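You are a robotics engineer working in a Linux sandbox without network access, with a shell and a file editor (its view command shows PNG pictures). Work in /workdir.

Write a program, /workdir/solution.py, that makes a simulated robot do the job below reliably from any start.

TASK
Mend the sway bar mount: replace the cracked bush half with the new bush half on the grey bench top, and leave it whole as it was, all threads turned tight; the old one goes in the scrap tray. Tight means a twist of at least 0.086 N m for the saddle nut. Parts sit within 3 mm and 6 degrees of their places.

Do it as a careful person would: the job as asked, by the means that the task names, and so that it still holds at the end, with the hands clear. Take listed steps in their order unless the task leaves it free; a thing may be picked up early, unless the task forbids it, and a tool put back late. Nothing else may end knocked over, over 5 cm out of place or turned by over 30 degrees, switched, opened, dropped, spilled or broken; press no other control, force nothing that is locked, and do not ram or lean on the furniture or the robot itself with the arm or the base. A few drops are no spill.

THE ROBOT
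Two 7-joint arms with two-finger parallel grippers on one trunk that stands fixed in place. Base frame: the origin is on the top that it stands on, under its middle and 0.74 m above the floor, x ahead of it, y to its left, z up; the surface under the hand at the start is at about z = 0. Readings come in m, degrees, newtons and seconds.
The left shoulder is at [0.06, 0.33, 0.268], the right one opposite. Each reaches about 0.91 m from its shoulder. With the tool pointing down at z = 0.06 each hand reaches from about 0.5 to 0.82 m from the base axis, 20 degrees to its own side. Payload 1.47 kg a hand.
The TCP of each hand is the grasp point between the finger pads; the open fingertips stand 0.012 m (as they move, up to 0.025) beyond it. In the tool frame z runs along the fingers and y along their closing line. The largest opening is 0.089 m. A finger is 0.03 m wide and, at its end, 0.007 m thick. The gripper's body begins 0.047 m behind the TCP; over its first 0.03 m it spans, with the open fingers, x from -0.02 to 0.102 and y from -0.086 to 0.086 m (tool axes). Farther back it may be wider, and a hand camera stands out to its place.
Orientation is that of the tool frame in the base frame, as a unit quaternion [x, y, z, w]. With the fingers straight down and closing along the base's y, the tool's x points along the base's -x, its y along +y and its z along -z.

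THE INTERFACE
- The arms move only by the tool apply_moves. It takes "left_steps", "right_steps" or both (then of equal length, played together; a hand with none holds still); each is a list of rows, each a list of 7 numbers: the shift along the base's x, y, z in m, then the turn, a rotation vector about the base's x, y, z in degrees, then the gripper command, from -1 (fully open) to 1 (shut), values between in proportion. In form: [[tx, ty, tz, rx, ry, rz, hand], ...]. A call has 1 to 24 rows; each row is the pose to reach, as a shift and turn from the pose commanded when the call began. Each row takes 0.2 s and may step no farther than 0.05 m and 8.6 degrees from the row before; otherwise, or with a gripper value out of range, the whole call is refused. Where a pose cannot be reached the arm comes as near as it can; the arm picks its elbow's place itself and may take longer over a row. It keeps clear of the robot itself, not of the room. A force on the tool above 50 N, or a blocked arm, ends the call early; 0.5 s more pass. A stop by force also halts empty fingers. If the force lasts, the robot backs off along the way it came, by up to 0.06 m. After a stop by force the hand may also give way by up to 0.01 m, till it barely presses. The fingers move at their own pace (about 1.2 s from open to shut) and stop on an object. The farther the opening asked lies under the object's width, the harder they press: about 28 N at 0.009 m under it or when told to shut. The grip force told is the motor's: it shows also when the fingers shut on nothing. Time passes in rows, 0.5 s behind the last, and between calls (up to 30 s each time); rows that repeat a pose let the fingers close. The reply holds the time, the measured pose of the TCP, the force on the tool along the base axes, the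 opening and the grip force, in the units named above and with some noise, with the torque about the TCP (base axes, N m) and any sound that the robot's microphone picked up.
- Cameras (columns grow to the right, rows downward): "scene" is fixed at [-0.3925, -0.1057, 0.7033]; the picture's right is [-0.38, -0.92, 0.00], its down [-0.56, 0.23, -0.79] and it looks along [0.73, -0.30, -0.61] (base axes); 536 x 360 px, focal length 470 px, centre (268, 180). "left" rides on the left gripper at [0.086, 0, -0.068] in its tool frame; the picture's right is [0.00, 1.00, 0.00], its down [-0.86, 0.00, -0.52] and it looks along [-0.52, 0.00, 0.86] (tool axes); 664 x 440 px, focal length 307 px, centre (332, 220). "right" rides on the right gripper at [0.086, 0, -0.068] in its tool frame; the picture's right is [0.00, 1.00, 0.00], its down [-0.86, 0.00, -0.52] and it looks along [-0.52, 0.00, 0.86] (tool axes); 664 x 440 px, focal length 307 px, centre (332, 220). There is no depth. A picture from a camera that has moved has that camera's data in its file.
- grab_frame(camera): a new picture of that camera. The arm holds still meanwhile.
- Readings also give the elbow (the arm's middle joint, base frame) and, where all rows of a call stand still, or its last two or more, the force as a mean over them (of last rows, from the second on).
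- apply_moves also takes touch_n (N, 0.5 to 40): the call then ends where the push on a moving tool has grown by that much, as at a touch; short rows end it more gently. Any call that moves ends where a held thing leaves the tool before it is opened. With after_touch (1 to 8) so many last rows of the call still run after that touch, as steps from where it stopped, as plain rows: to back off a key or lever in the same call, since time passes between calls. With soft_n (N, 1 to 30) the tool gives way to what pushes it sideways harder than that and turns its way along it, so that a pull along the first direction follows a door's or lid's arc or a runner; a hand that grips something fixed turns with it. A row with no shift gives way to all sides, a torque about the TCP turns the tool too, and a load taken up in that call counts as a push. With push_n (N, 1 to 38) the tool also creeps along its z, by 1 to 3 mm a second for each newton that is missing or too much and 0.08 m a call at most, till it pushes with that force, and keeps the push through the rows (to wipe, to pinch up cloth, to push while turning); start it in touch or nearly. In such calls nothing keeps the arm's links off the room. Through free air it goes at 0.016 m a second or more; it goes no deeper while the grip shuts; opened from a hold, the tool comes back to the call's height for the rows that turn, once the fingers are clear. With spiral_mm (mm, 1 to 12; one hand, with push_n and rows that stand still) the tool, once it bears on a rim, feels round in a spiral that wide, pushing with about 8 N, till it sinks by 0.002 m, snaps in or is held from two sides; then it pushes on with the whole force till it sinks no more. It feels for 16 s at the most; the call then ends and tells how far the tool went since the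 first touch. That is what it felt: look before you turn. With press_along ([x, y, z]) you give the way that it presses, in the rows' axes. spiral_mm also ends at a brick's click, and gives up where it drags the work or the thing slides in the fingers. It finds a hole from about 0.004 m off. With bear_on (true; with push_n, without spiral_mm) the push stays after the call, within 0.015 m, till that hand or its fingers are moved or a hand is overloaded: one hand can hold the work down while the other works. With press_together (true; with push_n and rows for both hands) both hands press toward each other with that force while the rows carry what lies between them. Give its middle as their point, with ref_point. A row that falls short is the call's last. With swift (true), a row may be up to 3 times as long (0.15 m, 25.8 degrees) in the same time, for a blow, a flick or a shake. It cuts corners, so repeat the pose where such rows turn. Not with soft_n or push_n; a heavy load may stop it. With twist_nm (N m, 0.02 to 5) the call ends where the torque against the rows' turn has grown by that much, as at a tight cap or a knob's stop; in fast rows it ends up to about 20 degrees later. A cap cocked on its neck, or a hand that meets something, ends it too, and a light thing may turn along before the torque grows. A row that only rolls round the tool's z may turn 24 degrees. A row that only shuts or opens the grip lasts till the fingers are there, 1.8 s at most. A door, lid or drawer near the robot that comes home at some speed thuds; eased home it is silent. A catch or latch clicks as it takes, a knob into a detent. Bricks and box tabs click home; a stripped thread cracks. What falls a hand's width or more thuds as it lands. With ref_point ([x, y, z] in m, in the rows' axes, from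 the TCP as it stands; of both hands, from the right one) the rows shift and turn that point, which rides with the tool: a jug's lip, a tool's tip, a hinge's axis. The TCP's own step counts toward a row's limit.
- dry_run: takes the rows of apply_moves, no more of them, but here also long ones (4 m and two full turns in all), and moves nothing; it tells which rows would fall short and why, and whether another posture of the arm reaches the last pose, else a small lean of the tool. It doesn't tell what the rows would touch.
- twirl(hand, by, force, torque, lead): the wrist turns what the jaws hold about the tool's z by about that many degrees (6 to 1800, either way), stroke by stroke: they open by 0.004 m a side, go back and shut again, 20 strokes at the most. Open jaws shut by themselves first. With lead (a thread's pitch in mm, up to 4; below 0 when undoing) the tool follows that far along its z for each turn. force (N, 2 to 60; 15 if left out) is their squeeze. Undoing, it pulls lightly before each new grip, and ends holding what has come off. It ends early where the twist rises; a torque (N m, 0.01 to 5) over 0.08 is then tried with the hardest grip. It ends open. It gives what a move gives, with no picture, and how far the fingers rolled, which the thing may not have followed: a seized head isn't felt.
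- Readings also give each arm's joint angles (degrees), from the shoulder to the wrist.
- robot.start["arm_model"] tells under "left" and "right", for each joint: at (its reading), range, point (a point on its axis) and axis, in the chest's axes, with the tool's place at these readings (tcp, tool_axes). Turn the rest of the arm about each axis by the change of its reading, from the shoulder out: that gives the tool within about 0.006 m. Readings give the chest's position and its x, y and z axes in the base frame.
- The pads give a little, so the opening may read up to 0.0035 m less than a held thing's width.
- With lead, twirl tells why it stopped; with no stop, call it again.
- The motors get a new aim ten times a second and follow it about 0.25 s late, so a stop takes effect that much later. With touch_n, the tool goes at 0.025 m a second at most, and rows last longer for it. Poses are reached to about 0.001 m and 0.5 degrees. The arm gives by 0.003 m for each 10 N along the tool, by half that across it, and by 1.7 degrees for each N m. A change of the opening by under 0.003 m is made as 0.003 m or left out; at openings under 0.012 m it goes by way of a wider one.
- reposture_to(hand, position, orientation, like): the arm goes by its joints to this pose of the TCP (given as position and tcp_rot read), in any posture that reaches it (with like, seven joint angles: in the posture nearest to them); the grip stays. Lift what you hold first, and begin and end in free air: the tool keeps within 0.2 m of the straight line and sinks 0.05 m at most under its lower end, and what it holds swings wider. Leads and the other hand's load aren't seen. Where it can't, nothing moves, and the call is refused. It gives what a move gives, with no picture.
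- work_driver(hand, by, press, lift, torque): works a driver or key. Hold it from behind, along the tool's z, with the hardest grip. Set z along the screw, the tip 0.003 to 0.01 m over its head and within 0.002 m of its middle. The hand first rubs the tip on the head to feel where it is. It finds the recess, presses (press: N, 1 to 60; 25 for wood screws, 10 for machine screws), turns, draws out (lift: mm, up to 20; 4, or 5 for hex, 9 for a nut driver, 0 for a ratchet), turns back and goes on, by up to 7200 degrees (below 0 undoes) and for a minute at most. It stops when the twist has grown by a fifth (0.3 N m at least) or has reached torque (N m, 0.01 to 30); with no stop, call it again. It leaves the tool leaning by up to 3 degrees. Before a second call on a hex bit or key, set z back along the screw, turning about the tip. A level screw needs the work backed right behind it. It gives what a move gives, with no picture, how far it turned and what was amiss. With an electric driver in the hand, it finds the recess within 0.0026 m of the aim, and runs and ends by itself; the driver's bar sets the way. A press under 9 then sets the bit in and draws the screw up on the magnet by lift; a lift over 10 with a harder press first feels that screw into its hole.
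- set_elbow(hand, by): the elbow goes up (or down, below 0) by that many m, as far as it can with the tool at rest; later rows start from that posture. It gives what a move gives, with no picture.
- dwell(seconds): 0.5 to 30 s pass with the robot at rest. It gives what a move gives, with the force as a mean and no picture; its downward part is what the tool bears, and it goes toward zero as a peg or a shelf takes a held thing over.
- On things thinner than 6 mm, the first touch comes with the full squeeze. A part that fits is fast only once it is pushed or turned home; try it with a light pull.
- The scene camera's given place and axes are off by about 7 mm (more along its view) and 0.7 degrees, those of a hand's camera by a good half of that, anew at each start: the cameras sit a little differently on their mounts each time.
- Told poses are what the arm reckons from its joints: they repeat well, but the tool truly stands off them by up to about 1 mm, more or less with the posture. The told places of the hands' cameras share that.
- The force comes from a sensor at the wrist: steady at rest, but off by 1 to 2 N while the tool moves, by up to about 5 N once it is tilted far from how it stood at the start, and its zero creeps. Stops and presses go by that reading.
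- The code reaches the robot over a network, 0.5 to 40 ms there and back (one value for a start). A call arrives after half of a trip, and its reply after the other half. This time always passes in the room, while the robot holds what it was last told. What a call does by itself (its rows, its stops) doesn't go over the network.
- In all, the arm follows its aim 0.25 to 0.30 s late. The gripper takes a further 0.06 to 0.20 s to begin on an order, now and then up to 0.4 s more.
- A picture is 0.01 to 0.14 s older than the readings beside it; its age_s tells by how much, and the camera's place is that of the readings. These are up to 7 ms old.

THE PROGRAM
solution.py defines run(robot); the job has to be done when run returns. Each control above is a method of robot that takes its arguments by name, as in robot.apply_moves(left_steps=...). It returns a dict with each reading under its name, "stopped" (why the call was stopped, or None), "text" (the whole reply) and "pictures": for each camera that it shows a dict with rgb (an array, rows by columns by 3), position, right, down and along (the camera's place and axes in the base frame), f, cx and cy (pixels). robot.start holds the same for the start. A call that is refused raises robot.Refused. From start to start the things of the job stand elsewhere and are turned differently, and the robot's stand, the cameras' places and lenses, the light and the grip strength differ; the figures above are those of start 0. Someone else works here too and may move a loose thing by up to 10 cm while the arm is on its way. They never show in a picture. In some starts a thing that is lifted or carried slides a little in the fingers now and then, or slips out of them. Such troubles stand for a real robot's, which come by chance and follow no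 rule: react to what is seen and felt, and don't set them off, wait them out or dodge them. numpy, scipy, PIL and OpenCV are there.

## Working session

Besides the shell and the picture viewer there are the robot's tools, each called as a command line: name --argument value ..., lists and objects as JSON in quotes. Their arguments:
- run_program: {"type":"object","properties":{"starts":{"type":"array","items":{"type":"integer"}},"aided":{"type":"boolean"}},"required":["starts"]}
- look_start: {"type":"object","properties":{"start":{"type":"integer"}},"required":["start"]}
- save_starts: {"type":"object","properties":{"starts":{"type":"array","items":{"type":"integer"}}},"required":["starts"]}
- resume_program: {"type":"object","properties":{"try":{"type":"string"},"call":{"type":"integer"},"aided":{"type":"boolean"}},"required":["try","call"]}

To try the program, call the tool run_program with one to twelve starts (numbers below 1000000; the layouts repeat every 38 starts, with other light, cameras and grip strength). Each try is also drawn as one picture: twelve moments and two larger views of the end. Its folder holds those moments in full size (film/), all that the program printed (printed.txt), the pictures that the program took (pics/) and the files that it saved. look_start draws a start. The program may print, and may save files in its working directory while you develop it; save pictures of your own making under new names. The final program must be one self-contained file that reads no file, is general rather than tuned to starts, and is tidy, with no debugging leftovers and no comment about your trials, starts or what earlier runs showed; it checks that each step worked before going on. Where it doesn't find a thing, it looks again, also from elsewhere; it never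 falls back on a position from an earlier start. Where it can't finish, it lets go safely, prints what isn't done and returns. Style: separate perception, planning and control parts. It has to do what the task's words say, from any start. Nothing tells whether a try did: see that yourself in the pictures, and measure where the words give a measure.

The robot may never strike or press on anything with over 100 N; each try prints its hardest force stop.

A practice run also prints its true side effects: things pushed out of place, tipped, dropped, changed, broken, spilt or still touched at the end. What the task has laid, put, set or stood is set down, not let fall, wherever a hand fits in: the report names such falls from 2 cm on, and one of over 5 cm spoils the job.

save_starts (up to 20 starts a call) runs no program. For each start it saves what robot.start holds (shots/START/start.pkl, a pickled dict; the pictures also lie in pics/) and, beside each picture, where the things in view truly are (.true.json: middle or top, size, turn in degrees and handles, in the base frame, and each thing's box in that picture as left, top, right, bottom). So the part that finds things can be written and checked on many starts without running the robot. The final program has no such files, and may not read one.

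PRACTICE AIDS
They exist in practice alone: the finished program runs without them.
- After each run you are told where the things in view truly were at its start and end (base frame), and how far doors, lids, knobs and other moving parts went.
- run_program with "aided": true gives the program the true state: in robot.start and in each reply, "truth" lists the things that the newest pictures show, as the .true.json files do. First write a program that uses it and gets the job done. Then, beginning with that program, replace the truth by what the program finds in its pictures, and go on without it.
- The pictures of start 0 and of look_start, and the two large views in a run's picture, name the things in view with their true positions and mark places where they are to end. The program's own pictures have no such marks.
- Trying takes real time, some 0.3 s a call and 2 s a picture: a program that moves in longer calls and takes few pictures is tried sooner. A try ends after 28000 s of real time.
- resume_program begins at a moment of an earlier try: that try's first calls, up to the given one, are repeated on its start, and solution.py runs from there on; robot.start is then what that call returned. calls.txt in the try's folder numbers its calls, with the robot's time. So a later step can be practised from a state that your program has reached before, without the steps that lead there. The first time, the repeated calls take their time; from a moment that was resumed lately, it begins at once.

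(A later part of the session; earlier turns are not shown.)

```bash
cd /workdir && ls && cat final.py build.sh && wc -l src/*
```

```text
T.py
build.sh
cal1.py
cal2.py
cal3.py
cal4.py
cal5.py
cal6.py
cal7.py
crop.py
dev.py
devdrop.py
devmodels.py
devnote.py
devvis.py
dims.py
dims_fit.py
dropset.py
droptest.py
ed.py
err3.npy
exp1.py
exp_lib.py
exp_survey.py
expbar.py
final.py
fitdims.py
geo.py
heldset.py
kin.py
kt.py
lay.py
lg.sh
lg2.sh
lg3.sh
lib0.py
mont.py
parksim.py
pics
picset.py
probe_head.py
re1.py
re2.py
re3.py
resume.py
runs
shots
solution.py
src
start0
stateset.py
summ.py
t1.py
t2.py
t3.py
t4.py
t5.py
t6.py
t7.py
t8.py
truthio.py
"""builds the final solution.py: src without the note(...) lines"""
import glob,re,ast
parts=[open(f).read().strip('\n') for f in sorted(glob.glob('/workdir/src/[a-z]*_*.py'))]
s='\n\n\n'.join(parts)+'\n'
s=re.sub(r'(?m)^ *note\(.*\)\n','',s)
assert 'note' not in re.findall(r'\w+',s)
ast.parse(s); open('/workdir/solution.py','w').write(s)
print(len(s.splitlines()),'lines, longest',max(map(len,s.splitlines())))
#!/bin/bash
# build.sh [extra files]: concatenates src/ into solution.py
cd /workdir; python3 - "$@" <<'P'
import glob,sys
parts=[open(f).read().strip('\n') for f in sorted(glob.glob('src/[a-z]*_*.py'))+sys.argv[1:]]
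s='\n\n\n'.join(parts)+'\n'; compile(s,'solution.py','exec'); open('solution.py','w').write(s); print(len(s.splitlines()),'lines')
P
    85 src/a_base.py
   190 src/b_solids.py
   183 src/c_parts.py
   143 src/d_vision.py
   267 src/e_fit.py
   167 src/ee_scene.py
   140 src/f_plan.py
   245 src/ff_moves.py
   143 src/g_arm.py
   310 src/h_hand.py
   349 src/i_job.py
  2222 total
```

```bash
cd /workdir && cat src/i_job.py
```

```text
# ---------------------------------------------------------------------------- control: the job

TIGHTEN_TO = 0.17  # N m, well over the least twist asked for
THREAD_LENGTH = 0.008
HALF_LEAD = 0.0003  # m by which a squeezed half shows nearer to the camera than it is
STACK = ['new half', 'bar', 'upper half', 'clamp']
PECKS = 0.0009 * np.array([(0, 0), (0, 0), (0, 1), (0, -1), (1, 0), (-1, 0)])  # shifts to try when a part does not go in
SURVEY = [  # rounds of views: azimuth and distance from the arm's column, and the hand's lean
    [(62, 0.33, 25), (25, 0.33, 25), (-20, 0.33, 25)],
    [(0, 0.25, 0), (45, 0.25, 0), (85, 0.26, 15), (-50, 0.3, 20)],
    [(-30, 0.42, 35), (15, 0.42, 35), (55, 0.45, 20)],
]
CLOSE_VIEWS = [(0.22, 0, 15), (0.14, -65, 0), (0.14, 0, 0), (0.14, 65, 0), (0.18, 30, -12)]  # height, strain, lean


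def travel_of(turn):
    """How far a nut goes along its stud in a turn of so many degrees."""
    return PITCH * turn / 360


class Job:
    def __init__(self, robot):
        self.arm, self.idle = Arm(robot, 'right'), Arm(robot, 'left')
        self.scene = Scene([np.zeros(3), self.arm.column, self.idle.column])
        self.hand = Hand(self.arm, self.scene)
        self.planner = self.hand.planner
        self.fittings = dict.fromkeys(STACK, 0)
        self.strokes = dict.fromkeys(NUTS, LONG_STROKE)

    def steps(self):
        """What is to be done, in its order."""
        steps = [('find the things', self.survey), ('make room', self.make_room), ('measure the mount', self.measure)]
        steps += [(f'take the {name} off', partial(self.take_off, name)) for name in NUTS + ['clamp', 'upper half', 'bar']]
        steps += [('lay the cracked half in the tray', self.scrap)]
        steps += [(f'fit the {name}', partial(self.fit, name)) for name in STACK]
        steps += [(f'tighten the {name}', partial(self.screw_on, name)) for name in NUTS]
        return steps + [('check the mount', self.inspect)]

    def attempt(self, step):
        for _ in range(10):
            try:
                return step()
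            except (Mishap, self.arm.robot.Refused) as mishap:
                note('MISHAP', mishap)
                last = mishap
            with suppress(Mishap, self.arm.robot.Refused):
                self.hand.recover()
        raise Trouble(last)

    def draw_in_idle_arm(self):
        idle, start = self.idle, self.idle.aim
        drawn = idle.column + 0.25 * heading(bearing(start[:3, 3] - idle.column))
        idle.follow([pose_of(at_height(point, 0.42), start[:3, :3]) for point in (start[:3, 3], drawn)], 0.045)

    def turn_away_idle_arm(self, point):
        """Swings the idle hand round its column and stretches it, so that its shoulder and elbow are off a point."""
        idle, azimuth = self.idle, bearing(point - self.idle.column) + 215
        swing = [idle.aim] + sweep(idle.aim, idle.column, azimuth - bearing(idle.aim[:3, 3] - idle.column), 8.0)
        idle.follow(swing + [pose_of(idle.column + 0.4 * heading(azimuth) + 0.52 * UP, swing[-1][:3, :3])], 0.03)
        note('idle', idle.reading('joint angles'), idle.reading('elbow'))

    def make_room(self):
        mount = self.scene.middle('stand')
        if np.linalg.norm((mount - self.idle.column)[:2]) < 0.45:
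            self.turn_away_idle_arm(mount)

    def survey(self):
        self.draw_in_idle_arm()
        self.hand.travel([raised(self.arm.aim, max(0.38 - self.arm.aim[2, 3], 0))])
        pictures = []
        for views in SURVEY:
            self.scene.poses = {}
            for azimuth, radius, lean in views:
                if self.hand.go_to(self.hand.view_over(self.arm.column + radius * heading(azimuth), 0.38, 0, lean)):
                    pictures.append(self.hand.look())
            missing = self.scene.survey(pictures, self.arm.column + 0.28 * heading(30), 0.55)
            if not missing:
                return
        if missing != ['leaflet']:
            raise Trouble(f'the {missing[-1]} is nowhere to be seen')

    def measure(self):
        mount = self.scene.middle('stand')
        self.hand.take_posture(self.arm.postures_for([mount])[0])
        pictures = []
        for z, strain, lean in CLOSE_VIEWS:
            if self.hand.go_to(self.hand.view_over(mount, z, strain, lean)):
                pictures.append(self.hand.look())
        if not self.scene.calibrate(pictures):
            raise Mishap('the mount does not show well enough')
        note('mount at', self.scene.poses['stand'][:3, 3], bearing(self.scene.poses['stand'][:, 0]), 1000 * difference(np.eye(4), self.scene.camera_error))

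    def take_off(self, name):
        hand = self.hand
        if self.scene.is_on_stud(name) and not hand.hold:
            self.unscrew(name)
        hand.take(name, self.planner.on_bench)
        hand.set_aside()

    def scrap(self):
        hand = self.hand
        goal = hand.bring('cracked half', self.planner.in_tray)
        before, picture = self.scene.poses['tray'], hand.confirm_hold()
        if not self.scene.check('tray', [picture]) or misfit(KINDS['tray'], self.scene.poses['tray'], before)[0] > 0.012:
            hand.set_aside()
            hand.locate('tray')
            raise Mishap('the tray has moved')
        if hand.lower(goal) > 0.006:
            raise Mishap('the cracked half does not reach the floor of the tray')
        hand.let_go(goal)
        hand.locate('cracked half')
        if not self.scene.lies_in_tray('cracked half'):
            raise Mishap('the cracked half is not in the tray')

    def fit(self, name):
        """Seats a part and sees how it sits."""
        hand, scene = self.hand, self.scene
        under = STACK[:STACK.index(name)][-1:]
        if under and not scene.is_seated(under[0]):
            self.attempt(partial(self.fit, under[0]))
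        self.fittings[name] += 1
        if self.press_home(name) or self.put_in(name):
            hand.measure(name)
            if name == 'bar' and scene.is_in_mount(name):
                self.true_up_bar(30)
            if scene.is_seated(name):
                return
            if self.fittings[name] % 3 or scene.is_wedged(name):
                raise Mishap(f'the {name} does not sit right')
            hand.take(name, self.planner.on_bench)
        hand.set_aside()
        if under:
            hand.measure(under[0])
        raise Mishap(f'the {name} does not go home')

    def press_home(self, name):
        """Presses a wedged half along its bore to the middle of its seat. Tells whether that was called for."""
        hand, scene = self.hand, self.scene
        if hand.hold or not scene.is_wedged(name) or not hand.reach_for(name, lambda: self.planner.wrenching(name, 0)):
            return False
        hand.push(-scene.off_seat(name)[0][1] * scene.poses['stand'][:3, 1])
        hand.let_go(scene.seat(name))
        return True

    def true_up_bar(self, most_roll):
        """Slides and rolls the bar where it lies, till it is in the middle of its seat and rolled no more than so far."""
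        hand, scene = self.hand, self.scene
        for _ in range(3):
            shift, turn = scene.off_seat('bar')
            lies_true, rides_high = abs(shift[1]) < 0.0012 and abs(turn[1]) < most_roll, shift[2] > 0.001
            if lies_true or rides_high or not hand.reach_for('bar', lambda: self.planner.wrenching('bar', 0)):
                return
            goal = scene.seat('bar') @ pose_of(scene.off_seat('bar')[0] * (1, 0, 1))
            goal = nearest_twin(KINDS['bar'], goal, scene.poses['bar'])
            self.arm.follow([hand.hold.tool_for(goal)] * 3, 0.001, touch_n=10)
            hand.let_go(goal)
            hand.measure('bar')

    def put_in(self, name):
        """Brings a part to its seat and lets go of it there. If it does not go in, it stays in the hand."""
        hand, scene = self.hand, self.scene
        fit = hand.bring_to_seat(name)
        if name == 'clamp':
            fit[:2, 3] += 0.7 * scene.off_seat('upper half')[0][:2]
        for x, y in PECKS:
            if self.sink_in(fit) if hand.hold.grip is BY_THE_RIMS else self.lay_in(pose_of((x, y, 0)) @ fit):
                hand.let_go(scene.poses['stand'] @ fit)
                return True
            hand.travel([raised(self.arm.aim, 0.004)])
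        return False

    def lay_in(self, fit):
        """Lowers the held part till it bears. A squeezed half rides high on the bar, and sinks as it springs open."""
        early = 0.002 if self.hand.hold.squash == 1 else 0.015
        return self.hand.lower(self.hand.aim_at_seat(fit), early) <= early

    def sink_in(self, fit):
        """Lowers the half into its seat as far as the fingers can go; it sinks the rest when they open.

        Its flanges have to be seen in line with the seat first, or they would jam as it springs open.
        """
        hand = self.hand
        fit = pose_of(HALF_LEAD * self.arm.aim[:3, 0] @ self.scene.poses['stand'][:3, :3]) @ fit
        seat, lag = hand.aim_at_seat(fit), np.zeros(3)
        for tolerance in (0.0007, 0.0008, 0.001, 0.0013):
            tool = hand.hold.tool_for(seat)
            if hand.feel_down(pose_of(lag) @ raised(tool, self.planner.crowding(tool, hand.hold)), 0.0) > 0.002:
                return False
            seat, lag = hand.aim_at_seat(fit), 0.7 * at_height((self.arm.aim - self.arm.pose)[:3, 3], 0)
            shift, turn = difference(seat, self.scene.poses[hand.hold.name]).reshape(2, 3) @ seat[:3, :3]
            note('in line', 1000 * shift, np.degrees(turn))
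            if abs(shift[1]) + 0.015 * np.linalg.norm(turn[::2]) < tolerance:
                return True
        return False

    def regrip(self, start):
        """The poses and openings that let a nut go, roll the hand back to a pose and grip again."""
        aim = self.arm.aim
        angle = wrap(tool_yaw(start) - tool_yaw(aim))
        over = rolled(start, -angle)
        poses = [aim] + filled([aim, over], 0.01, 6.0) + rolling(over, angle) + [start] * 2
        return poses, [self.hand.gape] * (len(poses) - 1) + [0]

    def work_nut(self, poses, openings=None, **options):
        outcome, hold = self.arm.play(poses, openings, **options), self.hand.hold
        self.scene.poses[hold.name] = self.arm.aim @ hold.pose
        if outcome not in ('done', 'twist') or not self.hand.fits(hold):
            self.hand.missing, self.hand.hold = hold.name, None
            raise Mishap(f'the fingers lost the flats of the {hold.name}')
        return outcome

    def stroke(self, start, angle):
        """Takes a new grip at a pose and turns the nut by an angle, anticlockwise as seen from above."""
        poses, openings = self.regrip(start)
        turn = rolling(start, angle)
        turn.append(raised(turn[-1], travel_of(angle)))
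        self.work_nut(poses + turn, openings + [0] * len(turn))

    def comes_free(self, angle=0):
        """Pulls lightly on the held nut, turning it by an angle. Tells whether it follows."""
        before, pulled = self.arm.force[2], raised(self.arm.aim, 0.003)
        poses = [pulled] + rolling(pulled, angle)
        self.hand.expect(self.arm.play(poses + [raised(poses[-1], travel_of(angle))] * 3))
        note('pull', before, self.arm.force[2])
        if abs(self.arm.force[2] - before) < 4.0:
            return True
        self.work_nut([raised(self.arm.aim, -0.003)])
        return False

    def grip_on_stud(self, name, way):
        """Grips a nut on its stud so that it can be turned one way: by short strokes where room is scarce."""
        planner = self.planner
        for planner.stroke in (LONG_STROKE, SHORT_STROKE):
            if self.hand.reach_for(name, lambda: planner.wrenching(name, way * planner.stroke)):
                return
        postures = self.arm.postures_for([self.scene.middle(name)])
        self.hand.take_posture(postures[postures.index(self.arm.posture) - 2])
        raise Mishap(f'the {name} is out of reach')

    def unscrew(self, name):
        """Turns a nut up its stud, and off it under a light pull, so that it does not catch again."""
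        self.grip_on_stud(name, 1)
        start, stroke = self.arm.aim, self.planner.stroke
        self.strokes[name] = stroke
        left = THREAD_LENGTH - (self.scene.poses[name] - self.scene.seat(name))[2, 3]
        for _ in range(0, 8 * 360, stroke):
            if left > 0.002:
                self.stroke(start, stroke)
            else:
                self.work_nut(*self.regrip(start))
                if self.comes_free(stroke):
                    return
            start = raised(start, travel_of(stroke) * (left > 0))
            left -= travel_of(stroke)
        raise Mishap(f'the {name} does not come off')

    def start_thread(self, name):
        """Sets a nut on its stud and turns it till it holds. Gives the hand's yaw before that turn."""
        hand, arm = self.hand, self.arm
        stroke = self.planner.stroke = self.strokes[name]
        fit = hand.bring_to_seat(name)
        for x, y in 1.5 * PECKS[1:]:
            seat = hand.aim_at_seat(pose_of((x, y, 0)) @ fit)
            if abs(hand.lower(seat, THREAD_LENGTH + 0.002) - THREAD_LENGTH) > 0.004:
                break
            start = raised(arm.aim, -0.0008)
            turn = sweep(start, seat[:3, 3], -stroke, 8.0, -travel_of(stroke))
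            hand.expect(arm.play([start] + turn + turn[-1:]))
            if not self.comes_free():
                self.scene.poses[name] = raised(spun(seat, seat[:3, 3], -stroke), THREAD_LENGTH - travel_of(stroke))
                return tool_yaw(start)
            hand.travel([raised(arm.aim, 0.005), raised(start, 0.008)])
        hand.set_aside()
        raise Mishap(f'the {name} did not take the thread')

    def run_down(self, upright, rise):
        """Turns the gripped nut down from this far above its seat till it bears."""
        stroke = self.planner.stroke
        while rise > 0.002:
            self.stroke(raised(upright, rise), -stroke)
            note('stroke', rise * 1000, self.arm.twist, self.arm.force)
            rise -= travel_of(stroke)
        for _ in range(0, 4 * 360, stroke):
            self.work_nut(*self.regrip(raised(upright, rise)))
            outcome = self.work_nut(rolling(self.arm.aim, -stroke, 8.0), twist_nm=0.06)
            note('stroke', outcome, rise * 1000, self.arm.twist, self.arm.force)
            if outcome == 'twist':
                return
            rise = max(rise - travel_of(stroke), 0)

    def tighten(self, start):
        """Takes a new grip at a pose and turns the nut on in small steps. Tells whether it has come tight."""
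        self.hand.expect(self.arm.open_to(self.hand.gape))
        zero, twists = self.arm.twist, [0, 0]
        self.work_nut(*self.regrip(start))
        while min(twists[-2:]) < TIGHTEN_TO and len(twists) < 24:
            self.work_nut([rolled(self.arm.aim, -1.2)] * 2)
            twists.append(self.arm.twist - zero)
        note('twists', zero, np.array(twists))
        return min(twists[-2:]) >= TIGHTEN_TO

    def screw_on(self, name):
        hand, scene = self.hand, self.scene
        if scene.is_on_stud(name) and not hand.hold:
            self.grip_on_stud(name, -1)
            yaw = tool_yaw(self.arm.aim)
        else:
            yaw = self.start_thread(name)
        seat, grip = scene.seat(name), hand.hold.grip
        upright = pose_of(seat[:3, 3] + (NUT.shape.middle[2] - grip.depth + tip_reach(grip.width)) * UP, pointing_down(yaw))
        self.run_down(upright, max((scene.poses[name] - seat)[2, 3], 0))
        stroke_is_spent = wrap(tool_yaw(self.arm.aim) - yaw) < 15 - self.planner.stroke
        tight = self.tighten(rolled(self.arm.aim, 60 * stroke_is_spent))
        hand.let_go(pose_of(seat[:3, 3], scene.poses[name][:3, :3]))
        scene.check(name, [hand.look()])
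        if not tight or not scene.is_seated(name):
            raise Mishap(f'the {name} is not tight on its seat')
        scene.poses[name] = pose_of(scene.seat(name)[:3, 3], scene.poses[name][:3, :3])

    def inspect(self):
        """Sees that the cracked half still lies in the tray, and that the mount is whole."""
        hand, scene = self.hand, self.scene
        hand.go_to(hand.view_over(scene.middle('tray'), 0.2))
        for name in ('tray', 'cracked half'):
            hand.locate(name)
        if not scene.lies_in_tray('cracked half'):
            self.scrap()
        hand.measure('bar')
        self.true_up_bar(5)
        pictures = hand.two_views(scene.middle('stand'))
        hand.travel([raised(self.arm.aim, 0.1)])
        for name in ['clamp', 'bar'] + NUTS:
            if not (scene.check(name, pictures) and scene.is_seated(name)):
                raise Trouble(f'the {name} is not seen in its place')


def run(robot):
    job = Job(robot)
    steps = job.steps()
    for index, (words, step) in enumerate(steps):
        note('STEP', words, job.arm.reply['clock'], job, index)
        try:
            job.attempt(step)
        except Exception as trouble:
            note('TROUBLE', repr(trouble), __import__('traceback').format_exc())
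            job.hand.stand_down()
            print(f'Stopped: {trouble}. Not done: ' + '; '.join(words for words, _ in steps[index:]) + '.')
            return
    print('The mount is mended.')
```

```bash
cd /workdir && cat src/a_base.py src/b_solids.py src/c_parts.py
```

```text
import copy
import itertools
import math
from contextlib import suppress
from functools import partial
from typing import NamedTuple

import cv2
import numpy as np
from scipy import ndimage
from scipy.optimize import least_squares
from scipy.spatial import ConvexHull
from scipy.spatial.transform import Rotation as Rot

UP = np.array([0.0, 0.0, 1.0])
FULL_OPENING = 0.0889


class Mishap(Exception):
    """A step went wrong in a way that a new try may mend."""


class Trouble(Exception):
    """The job cannot go on."""


def wrap(angle, period=360.0):
    return (angle + period / 2) % period - period / 2


def heading(yaw):
    return np.array([math.cos(math.radians(yaw)), math.sin(math.radians(yaw)), 0.0])


def bearing(vector):
    return math.degrees(math.atan2(vector[1], vector[0]))


def at_height(point, z):
    return np.array([point[0], point[1], z])


def turned(axis, angle):
    return Rot.from_euler(axis, angle, degrees=True).as_matrix()


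def pose_of(position, frame=None):
    pose = np.eye(4)
    pose[:3, 3] = position
    if frame is not None:
        pose[:3, :3] = frame
    return pose


def placed(pose, points):
    return np.asarray(points) @ pose[:3, :3].T + pose[:3, 3]


def turn_between(first, second):
    """The rotation vector, in degrees, that takes one pose's or frame's axes to another's."""
    return Rot.from_matrix(second[:3, :3] @ first[:3, :3].T).as_rotvec(degrees=True)


def nudged(pose, step):
    """A pose shifted by step[:3] and turned about its own origin by step[3:] (radians)."""
    return pose_of(pose[:3, 3] + step[:3], Rot.from_rotvec(step[3:]).as_matrix() @ pose[:3, :3])


def levelled(pose):
    """A pose set upright on the bench."""
    return pose_of(at_height(pose[:3, 3], 0), turned('z', bearing(pose[:, 0])))


def pointing_down(yaw):
    """The tool frame with the fingers down and the camera toward this yaw."""
    x = heading(yaw)
    return np.column_stack([x, np.cross(-UP, x), -UP])


def tip_reach(opening):
    """How far the fingertips stand beyond the TCP."""
    return float(np.interp(opening, [0.0, 0.017, 0.032, 0.044, 0.052, 0.07, FULL_OPENING],
                           [0.0250, 0.0255, 0.0249, 0.0238, 0.0227, 0.0186, 0.0125]))


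# ---------------------------------------------------------------------------- solids

COLOURS = [None, 'red', 'brown', 'brass', 'yellow', 'dark']


def cross2(a, b):
    return a[..., 0] * b[..., 1] - a[..., 1] * b[..., 0]


def spread(length, spacing):
    """Shares of a length, about one spacing apart."""
    count = max(1, round(length / spacing))
    return (np.arange(count) + 0.5) / count


def arc(radius, first, last, count, centre=(0.0, 0.0)):
    angles = np.radians(np.linspace(first, last, count))
    return list(np.column_stack([np.cos(angles), np.sin(angles)]) * radius + centre)


def circle(radius, centre=(0.0, 0.0), count=20):
    return arc(radius, 0, 360, count + 1, centre)[:-1]


def hexagon(across_flats, first=0.0, centre=(0.0, 0.0)):
    return arc(across_flats / math.sqrt(3), first, first + 300, 6, centre)


def mirrored(half):
    """A whole outline from its half with positive first coordinates."""
    return list(half) + [(-a, b) for a, b in reversed(half) if abs(a) > 1e-9]


def rectangle(half_x, half_y):
    return mirrored([(half_x, -half_y), (half_x, half_y)])


class Prism:
    """An outline drawn out along one axis. Holes are outlines that show on its two ends."""

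    def __init__(self, outline, axis, span, colour=None, holes=()):
        outline = np.array(outline, float)
        anticlockwise = cross2(outline, np.roll(outline, -1, 0)).sum() > 0
        self.outline = outline if anticlockwise else outline[::-1]
        self.sides = np.roll(self.outline, -1, 0) - self.outline
        self.axis, self.order = axis, {'x': [1, 2, 0], 'y': [0, 2, 1], 'z': [0, 1, 2]}[axis]
        self.span = sorted(span)
        self.colour = colour
        self.holes = [np.array(hole) for hole in holes]
        self.box = np.column_stack([[outline.min(0), outline.max(0)], self.span])

    def scaled(self, factors):
        factors = factors[self.order]
        return Prism(self.outline * factors[:2], self.axis, np.multiply(self.span, factors[2]), self.colour)

    def lift(self, flat, along):
        flat, along = np.atleast_2d(flat), np.atleast_1d(along)
        points = np.empty((max(len(flat), len(along)), 3))
        points[:, self.order[:2]] = flat
        points[:, self.order[2]] = along
        return points

    def corners(self):
        return np.vstack([self.lift(self.outline, end) for end in self.span])

    def meets(self, starts, ends):
        """Which of these straight pieces lie partly inside."""
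        start = starts[:, self.order]
        run = (ends - starts)[:, self.order] + [1.3e-9, 1.7e-9, 1.1e-9]
        shares = (self.box[:, None] - start) / run
        first = np.maximum(shares.min(0).max(1), 0)
        last = np.minimum(shares.max(0).min(1), 1)
        hit = last > first
        if hit.any():
            run = run[hit, None, :2]
            offset = self.outline - start[hit, None, :2]
            slant = cross2(run, self.sides) + 1e-30
            on_side, on_run = cross2(offset, run) / slant, cross2(offset, self.sides) / slant
            ahead = (on_side >= 0) & (on_side < 1) & (on_run > first[hit, None] - 1e-7)
            hit[hit] = (ahead & (on_run < last[hit, None])).any(1) | (ahead.sum(1) % 2 == 1)
        return hit

    def side_normals(self):
        return self.sides[:, ::-1] * [1, -1] / np.linalg.norm(self.sides, axis=1)[:, None]

    def edges(self, spacing):
        """Points on the edges, with the edge's direction and the normals of its two faces."""
        normals = self.side_normals()
        low, high = self.span
        runs = []
        for k, corner in enumerate(self.outline):
            along = low + (high - low) * spread(high - low, spacing)
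            runs.append((self.lift(corner, along), self.lift((0, 0), 1),
                         self.lift(normals[k - 1], 0), self.lift(normals[k], 0)))
        for ring in [self.outline] + self.holes:
            for k, (corner, side) in enumerate(zip(ring, np.roll(ring, -1, 0) - ring)):
                length = np.linalg.norm(side)
                flat = corner + np.outer(spread(length, spacing), side)
                for end, outward in ((low, -1), (high, 1)):
                    cap = self.lift((0, 0), outward)
                    wall = self.lift(normals[k], 0) if ring is self.outline else cap
                    runs.append((self.lift(flat, end), self.lift(side / length, 0), cap, wall))
        return np.concatenate([np.stack(np.broadcast_arrays(*run), 1) for run in runs])

    def faces(self, spacing):
        """Points on the faces, with their normals."""
        low, high = self.span
        along = low + (high - low) * spread(high - low, spacing)
        runs = []
        for corner, side, normal in zip(self.outline, self.sides, self.side_normals()):
            for share in spread(np.linalg.norm(side), spacing):
                runs.append((self.lift(corner + share * side, along), self.lift(normal, 0)))
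        size = self.box[1] - self.box[0]
        grid = np.array([(a, b) for a in spread(size[0], spacing) for b in spread(size[1], spacing)])
        grid = self.box[0, :2] + grid * size[:2]
        middle = self.lift(grid, (low + high) / 2)
        grid = grid[self.meets(middle, middle)]
        for hole in self.holes:
            centre = hole.mean(0)
            grid = grid[np.linalg.norm(grid - centre, axis=1) > np.linalg.norm(hole[0] - centre)]
        if len(grid):
            runs += [(self.lift(grid, end), self.lift((0, 0), way)) for end, way in ((low, -1), (high, 1))]
        return np.concatenate([np.stack(np.broadcast_arrays(*run), 1) for run in runs])


class Hull:
    """The convex cover of some points."""

    def __init__(self, points):
        hull = ConvexHull(points)
        self.corners = points[hull.vertices]
        self.planes = np.unique(hull.equations.round(5), axis=0)
        self.radius = np.linalg.norm(self.corners, axis=1).max()
        self.middle = (points.min(0) + points.max(0)) / 2
        self.pieces = [self]


class Shape(Hull):
    """A rigid thing made of prisms, with sample points on its edges and faces."""

    def __init__(self, prisms, spacing):
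        super().__init__(np.vstack([prism.corners() for prism in prisms]))
        self.prisms = prisms
        self.pieces = [Hull(prism.corners()) for prism in prisms]
        edges = np.concatenate([prism.edges(spacing) for prism in prisms])
        point, first, second = edges[:, 0], edges[:, 2], edges[:, 3]
        covered = [self.holds(point + 4e-4 * out - 1e-4 * back) for out, back in
                   ((first, second), (second, first), (first + second, 0 * first))]
        self.edges = edges[~(covered[0] | covered[1] | covered[2])]
        likeness = (self.edges[:, 2] * self.edges[:, 3]).sum(1)
        self.sharp = (likeness < 0.9) | (likeness > 0.9999)
        faces = [prism.faces(1.6 * spacing) for prism in prisms]
        colours = np.repeat([COLOURS.index(prism.colour) for prism in prisms], [len(f) for f in faces])
        faces = np.concatenate(faces)
        outside = ~self.holds(faces[:, 0] + 4e-4 * faces[:, 1])
        self.faces, self.colours = faces[outside], colours[outside]

    def meets(self, starts, ends):
        return np.any([prism.meets(starts, ends) for prism in self.prisms], axis=0)

    def holds(self, points):
        return self.meets(points, points)

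    def squashed(self, axis, factor):
        return Shape([prism.scaled(1 + (factor - 1) * np.abs(axis)) for prism in self.prisms], 0.003)

    def resting(self, position, frame):
        """Its pose when it lies, so turned, with its middle over this point of a level surface."""
        return pose_of(position - at_height(frame @ self.middle, (self.corners @ frame[2]).min()), frame)


class Assembly(Shape):
    """Several shapes, each with its pose, taken as one."""

    def __init__(self, members):
        Hull.__init__(self, np.vstack([placed(pose, shape.corners) for shape, pose in members]))
        self.members = [(shape, np.linalg.inv(pose)) for shape, pose in members]
        self.edges = np.concatenate([self.carried(shape.edges, pose) for shape, pose in members])
        self.faces = np.concatenate([self.carried(shape.faces, pose) for shape, pose in members])
        self.sharp = np.concatenate([shape.sharp for shape, _ in members])
        self.colours = np.concatenate([shape.colours for shape, _ in members])

    @staticmethod
    def carried(samples, pose):
        samples = samples @ pose[:3, :3].T
        samples[:, 0] += pose[:3, 3]
        return samples

    def meets(self, starts, ends):
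        return np.any([shape.meets(placed(back, starts), placed(back, ends)) for shape, back in self.members], axis=0)
# ---------------------------------------------------------------------------- the things of the job

STUD_X = 0.066
STUD_TOP = 0.063
SPLIT_Z = 0.0487
PITCH = 0.0015
NUT_FLATS = 0.017
TRAY_FLOOR = 0.004
POST_RADIUS = 0.065


def bush_half(colour):
    """The origin is on the bore's axis, which is y; the bore opens upward."""
    def profile(width, top):
        return mirrored([(width - 0.0068, -0.0287), (width, -0.0219), (width, top), (0.0196, top)]
                        + arc(0.0196, -15, -90, 6))
    flanges = [Prism(profile(0.0324, 0), 'y', (side * 0.0169, side * 0.0219), colour) for side in (-1, 1)]
    return Shape([Prism(profile(0.0291, -0.0002), 'y', (-0.0169, 0.0169), colour)] + flanges, 0.003)


def bar_stub():
    collars = [Prism(hexagon(0.0457), 'y', (side * 0.0239, side * 0.0305)) for side in (-1, 1)]
    return Shape([Prism(circle(0.0188, count=24), 'y', (-0.0619, 0.0619), 'dark', [circle(0.0151)])] + collars, 0.003)


def saddle_clamp():
    hump = mirrored([(0.0246, 0.0339), (0.0346, 0.0239), (0.0346, 0), (0.0297, 0), (0.0297, 0.022), (0.0227, 0.0291)])
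    ears = [Prism(np.add(rectangle(0.0236, 0.016), (side * 0.0582, 0)), 'z', (0, 0.0046), 'brass',
                  [circle(0.0061, (side * STUD_X, 0), 16)]) for side in (-1, 1)]
    return Shape([Prism(hump, 'y', (-0.016, 0.016), 'brass')] + ears, 0.003)


def saddle_nut():
    """The origin is under the flange; two flats face along x."""
    bore = [circle(0.0052, count=16)]
    return Shape([Prism(circle(0.0105), 'z', (0, 0.002), None, bore),
                  Prism(hexagon(NUT_FLATS, 30), 'z', (0.002, 0.0125), None, bore)], 0.0015)


def mount_stand():
    """The bolted plate with its seat and studs; x runs through the studs and y along the bar."""
    block = mirrored([(0.084, 0.005), (0.084, 0.0486), (0.03, 0.0486), (0.03, 0.027), (0.023, 0.02)])
    prisms = [Prism(rectangle(0.1113, 0.0338), 'z', (0, 0.005), 'dark'), Prism(block, 'y', (-0.0158, 0.0158), 'dark')]
    for side in (-1, 1):
        prisms.append(Prism(circle(0.0045, (side * STUD_X, 0), 16), 'z', (0.0486, STUD_TOP), 'brass'))
        for bolt in ((side * 0.1001, -0.0203), (side * 0.1001, 0.0203)):
            prisms.append(Prism(circle(0.0073, bolt, 16), 'z', (0.005, 0.006)))
            prisms.append(Prism(hexagon(0.01, 30, bolt), 'z', (0.006, 0.0124)))
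    stand = Shape(prisms, 0.004)
    towers = [np.add(rectangle(0.027, 0.0243), (side * 0.057, 0.0243)) for side in (-1, 1)]
    stand.pieces[1:2] = [Hull(Prism(part, 'y', (-0.0158, 0.0158)).corners()) for part in towers + [rectangle(0.03, 0.02)]]
    return stand


def scrap_tray():
    """It is seen by its outer outline alone, but is hollow to the hand."""
    def rounded(half_x, half_y, radius=0.012):
        return mirrored(arc(radius, -90, 0, 4, (half_x - radius, radius - half_y))
                        + arc(radius, 0, 90, 4, (half_x - radius, half_y - radius)))
    tray = Shape([Prism(rounded(0.075, 0.06), 'z', (0.0285, 0.03), 'yellow'),
                  Prism(rounded(0.07, 0.055), 'z', (0, 0.0285), 'yellow')], 0.005)
    tray.prisms = [Prism(rectangle(0.065, 0.05), 'z', (0, TRAY_FLOOR - 0.001))]
    for side in (-1, 1):
        tray.prisms.append(Prism(np.add(rectangle(0.002, 0.05), (side * 0.068, 0)), 'z', (0, 0.03)))
        tray.prisms.append(Prism(np.add(rectangle(0.065, 0.002), (0, side * 0.053)), 'z', (0, 0.03)))
    tray.pieces = [Hull(prism.corners()) for prism in tray.prisms]
    return tray


def leaflet():
    """A wedge whose printed face looks along -y, with the print's grid and its boldest drawings."""
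    def patch(x, y, half_x, half_y):
        return np.array(rectangle(half_x, half_y)) + (x, y)
    grid = [patch(x, y, 0.05, 0.066) for x, y in ((-0.15, 0.073), (-0.05, 0.205), (0.05, 0.073), (0.15, 0.205))]
    drawings = [(-0.05, 0.2, 'red'), (0.152, 0.207, 'red'), (-0.158, 0.203, 'dark'), (0.152, 0.062, 'brass')]
    face = Shape([Prism(patch(0, 0.151, 0.21, 0.151), 'z', (-0.002, 0), None, grid)], 0.012)
    marks = Shape([Prism(patch(x, y, 0.02, 0.008), 'z', (0, 0.0005), colour) for x, y, colour in drawings], 0.003)
    back = Shape([Prism([(-0.09, 0), (0.0965, 0), (0.06, 0.26)], 'x', (-0.21, 0.21))], 0.05)
    for unseen in (marks, back):
        unseen.edges, unseen.sharp = unseen.edges[:0], unseen.sharp[:0]
    lean = pose_of((0, -0.0965, 0.002), turned('x', 60))
    return Assembly([(face, lean), (marks, lean), (back, np.eye(4))])


def finger_shape(opening):
    """A little more than the two fingers fill, in the tool's frame."""
    tip, inner = tip_reach(opening) + 0.001, opening / 2 - 0.0005
    profile = [(inner, tip), (inner + 0.009, tip), (inner + 0.014, tip - 0.031), (inner + 0.03, tip - 0.051),
               (0.076, -0.055), (0.076, -0.07), (inner, -0.07)]
    return Shape([Prism([(side * y, z) for y, z in profile], 'x', (-0.016, 0.016)) for side in (-1, 1)], 0.05)


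def finger_ends():
    """The outline of the open fingers' ends, as the hand's camera sees it."""
    inner = FULL_OPENING / 2
    profile = [(inner, -0.06), (inner, 0.0105), (0.0522, 0.0108), (0.0522, -0.005), (0.0531, -0.006), (0.0531, -0.06)]
    ends = Shape([Prism([(side * y, z) for y, z in profile], 'x', (-0.014, 0.015), 'dark') for side in (-1, 1)], 0.001)
    ends.edges = ends.edges[ends.edges[:, 0, 2] > -0.022]
    ends.sharp = np.zeros(len(ends.edges), bool)
    return ends


class Grip(NamedTuple):
    """A way to hold a part, in its own frame."""
    axis: tuple              # the closing line
    width: float
    depth: float             # how far beyond the grip's centre the fingertips go
    tilts: tuple = (0, 180)  # how far from upright the part may lie
    rise: float = 0.0        # how far the grip's centre is over the part's middle
    lean: float = 0.0        # the hand's lean, either way, at which it holds best


class Kind(NamedTuple):
    shape: Shape
    colour: str
    twins: list       # turns after which it looks the same
    rests: list       # the ways in which it can lie on the bench
    grips: list       # the preferred one first
    squash: float = 1.0  # the share of its width that is left if it gives in a grip
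    spin: tuple = (0, 0, 0)  # the axis about which it may turn in its seat


X, Y, Z = np.eye(3)
UPRIGHT, OVERTURNED = np.eye(3), turned('y', 180)
HALF_TURNS = [UPRIGHT, turned('z', 180)]
HALF_RESTS = [UPRIGHT, OVERTURNED, turned('x', 90), turned('y', 90)]
ALONG_BORE, ACROSS_BORE = Grip(Y, 0.0438, 0.012), Grip(X, 0.0582, 0.008)
BY_THE_RIMS = Grip(X, 0.0582, -0.006, (0, 8))  # shallow, to keep the fingers above the seat's walls
BY_THE_COLLARS = Grip(Y, 0.061, -0.0185, lean=30)  # over a corner, where they stand out farthest from the tube
RED_HALF = bush_half('red')
NUT = Kind(saddle_nut(), None, [turned('z', 60 * k) for k in range(6)],
           [UPRIGHT, OVERTURNED, turned('y', 101), turned('y', 95) @ turned('z', 30)],
           [Grip(heading(60 * k), NUT_FLATS, 0.0028, (0, 45)) for k in range(3)]
           + [Grip(heading(30 * k), 0.021, 0.006, (45, 180), -0.005) for k in range(6)], spin=Z)
KINDS = {
    'stand': Kind(mount_stand(), 'dark', HALF_TURNS, [UPRIGHT], []),
    'tray': Kind(scrap_tray(), 'yellow', HALF_TURNS, [UPRIGHT], []),
    'leaflet': Kind(leaflet(), 'red', [UPRIGHT], [UPRIGHT], []),
    'cracked half': Kind(bush_half('brown'), 'brown', HALF_TURNS, HALF_RESTS, [ALONG_BORE, ACROSS_BORE], 0.7),
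    'new half': Kind(RED_HALF, 'red', HALF_TURNS, HALF_RESTS, [BY_THE_RIMS, ACROSS_BORE, ALONG_BORE], 0.7),
    'upper half': Kind(RED_HALF, 'red', HALF_TURNS, HALF_RESTS, [ACROSS_BORE, ALONG_BORE], 0.7),
    'bar': Kind(bar_stub(), 'dark', [flip @ turned('y', 60 * k) for flip in HALF_TURNS for k in range(6)],
                [UPRIGHT], [BY_THE_COLLARS], spin=Y),
    'clamp': Kind(saddle_clamp(), 'brass', HALF_TURNS, [UPRIGHT, turned('x', 90), OVERTURNED],
                  [Grip(X, 0.0692, 0.0068, (0, 45)), Grip(Y, 0.032, 0.0068), Grip(X, 0.0692, 0.0068, (45, 135), 0.008),
                   Grip(Z, 0.0048, 0.0068, (45, 135), 0.0145)]),
    'first nut': NUT,
    'second nut': NUT,
}
SEATS = {
    'stand': np.eye(4),
    'cracked half': pose_of((0, 0, SPLIT_Z)),
    'new half': pose_of((0, 0, SPLIT_Z)),
    'bar': pose_of((0, 0, 0.0481)),
    'upper half': pose_of((0, 0, SPLIT_Z), OVERTURNED),
    'clamp': pose_of((0, 0, 0.049)),
    'first nut': pose_of((-STUD_X, 0, 0.0537)),
    'second nut': pose_of((STUD_X, 0, 0.0537)),
}
NUTS = ['first nut', 'second nut']
FITTED = [name for name in SEATS if name != 'new half']
LANDMARKS = ['stand', 'cracked half', 'clamp'] + NUTS  # the parts that neither give nor roll once they are seated
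WHOLE_MOUNT = Kind(Assembly([(KINDS[name].shape, SEATS[name]) for name in FITTED]), 'brass', HALF_TURNS, [UPRIGHT], [])
FINGER_ENDS = finger_ends()
POST = Shape([Prism(circle(POST_RADIUS, count=12), 'z', (0, 0.03)), Prism(circle(0.048, count=12), 'z', (0.03, 0.12))], 0.05)


def tilt_of(pose):
    return math.degrees(math.acos(np.clip(pose[2, 2], -1, 1)))


def nearest_twin(kind, pose, like):
    """Of the poses in which the thing looks the same, the one turned most like another."""
    twin = max(kind.twins, key=lambda turn: np.trace(like[:3, :3].T @ pose[:3, :3] @ turn))
    return pose @ pose_of((0, 0, 0), twin)


def misfit(kind, pose, goal):
    """How far a thing is from a goal pose, in m and in degrees."""
    pose = nearest_twin(kind, pose, goal)
    shift = placed(pose, kind.shape.middle) - placed(goal, kind.shape.middle)
    turn, spin = turn_between(goal, pose), goal[:3, :3] @ kind.spin
    return np.linalg.norm(shift), np.linalg.norm(turn - spin * (spin @ turn))
```

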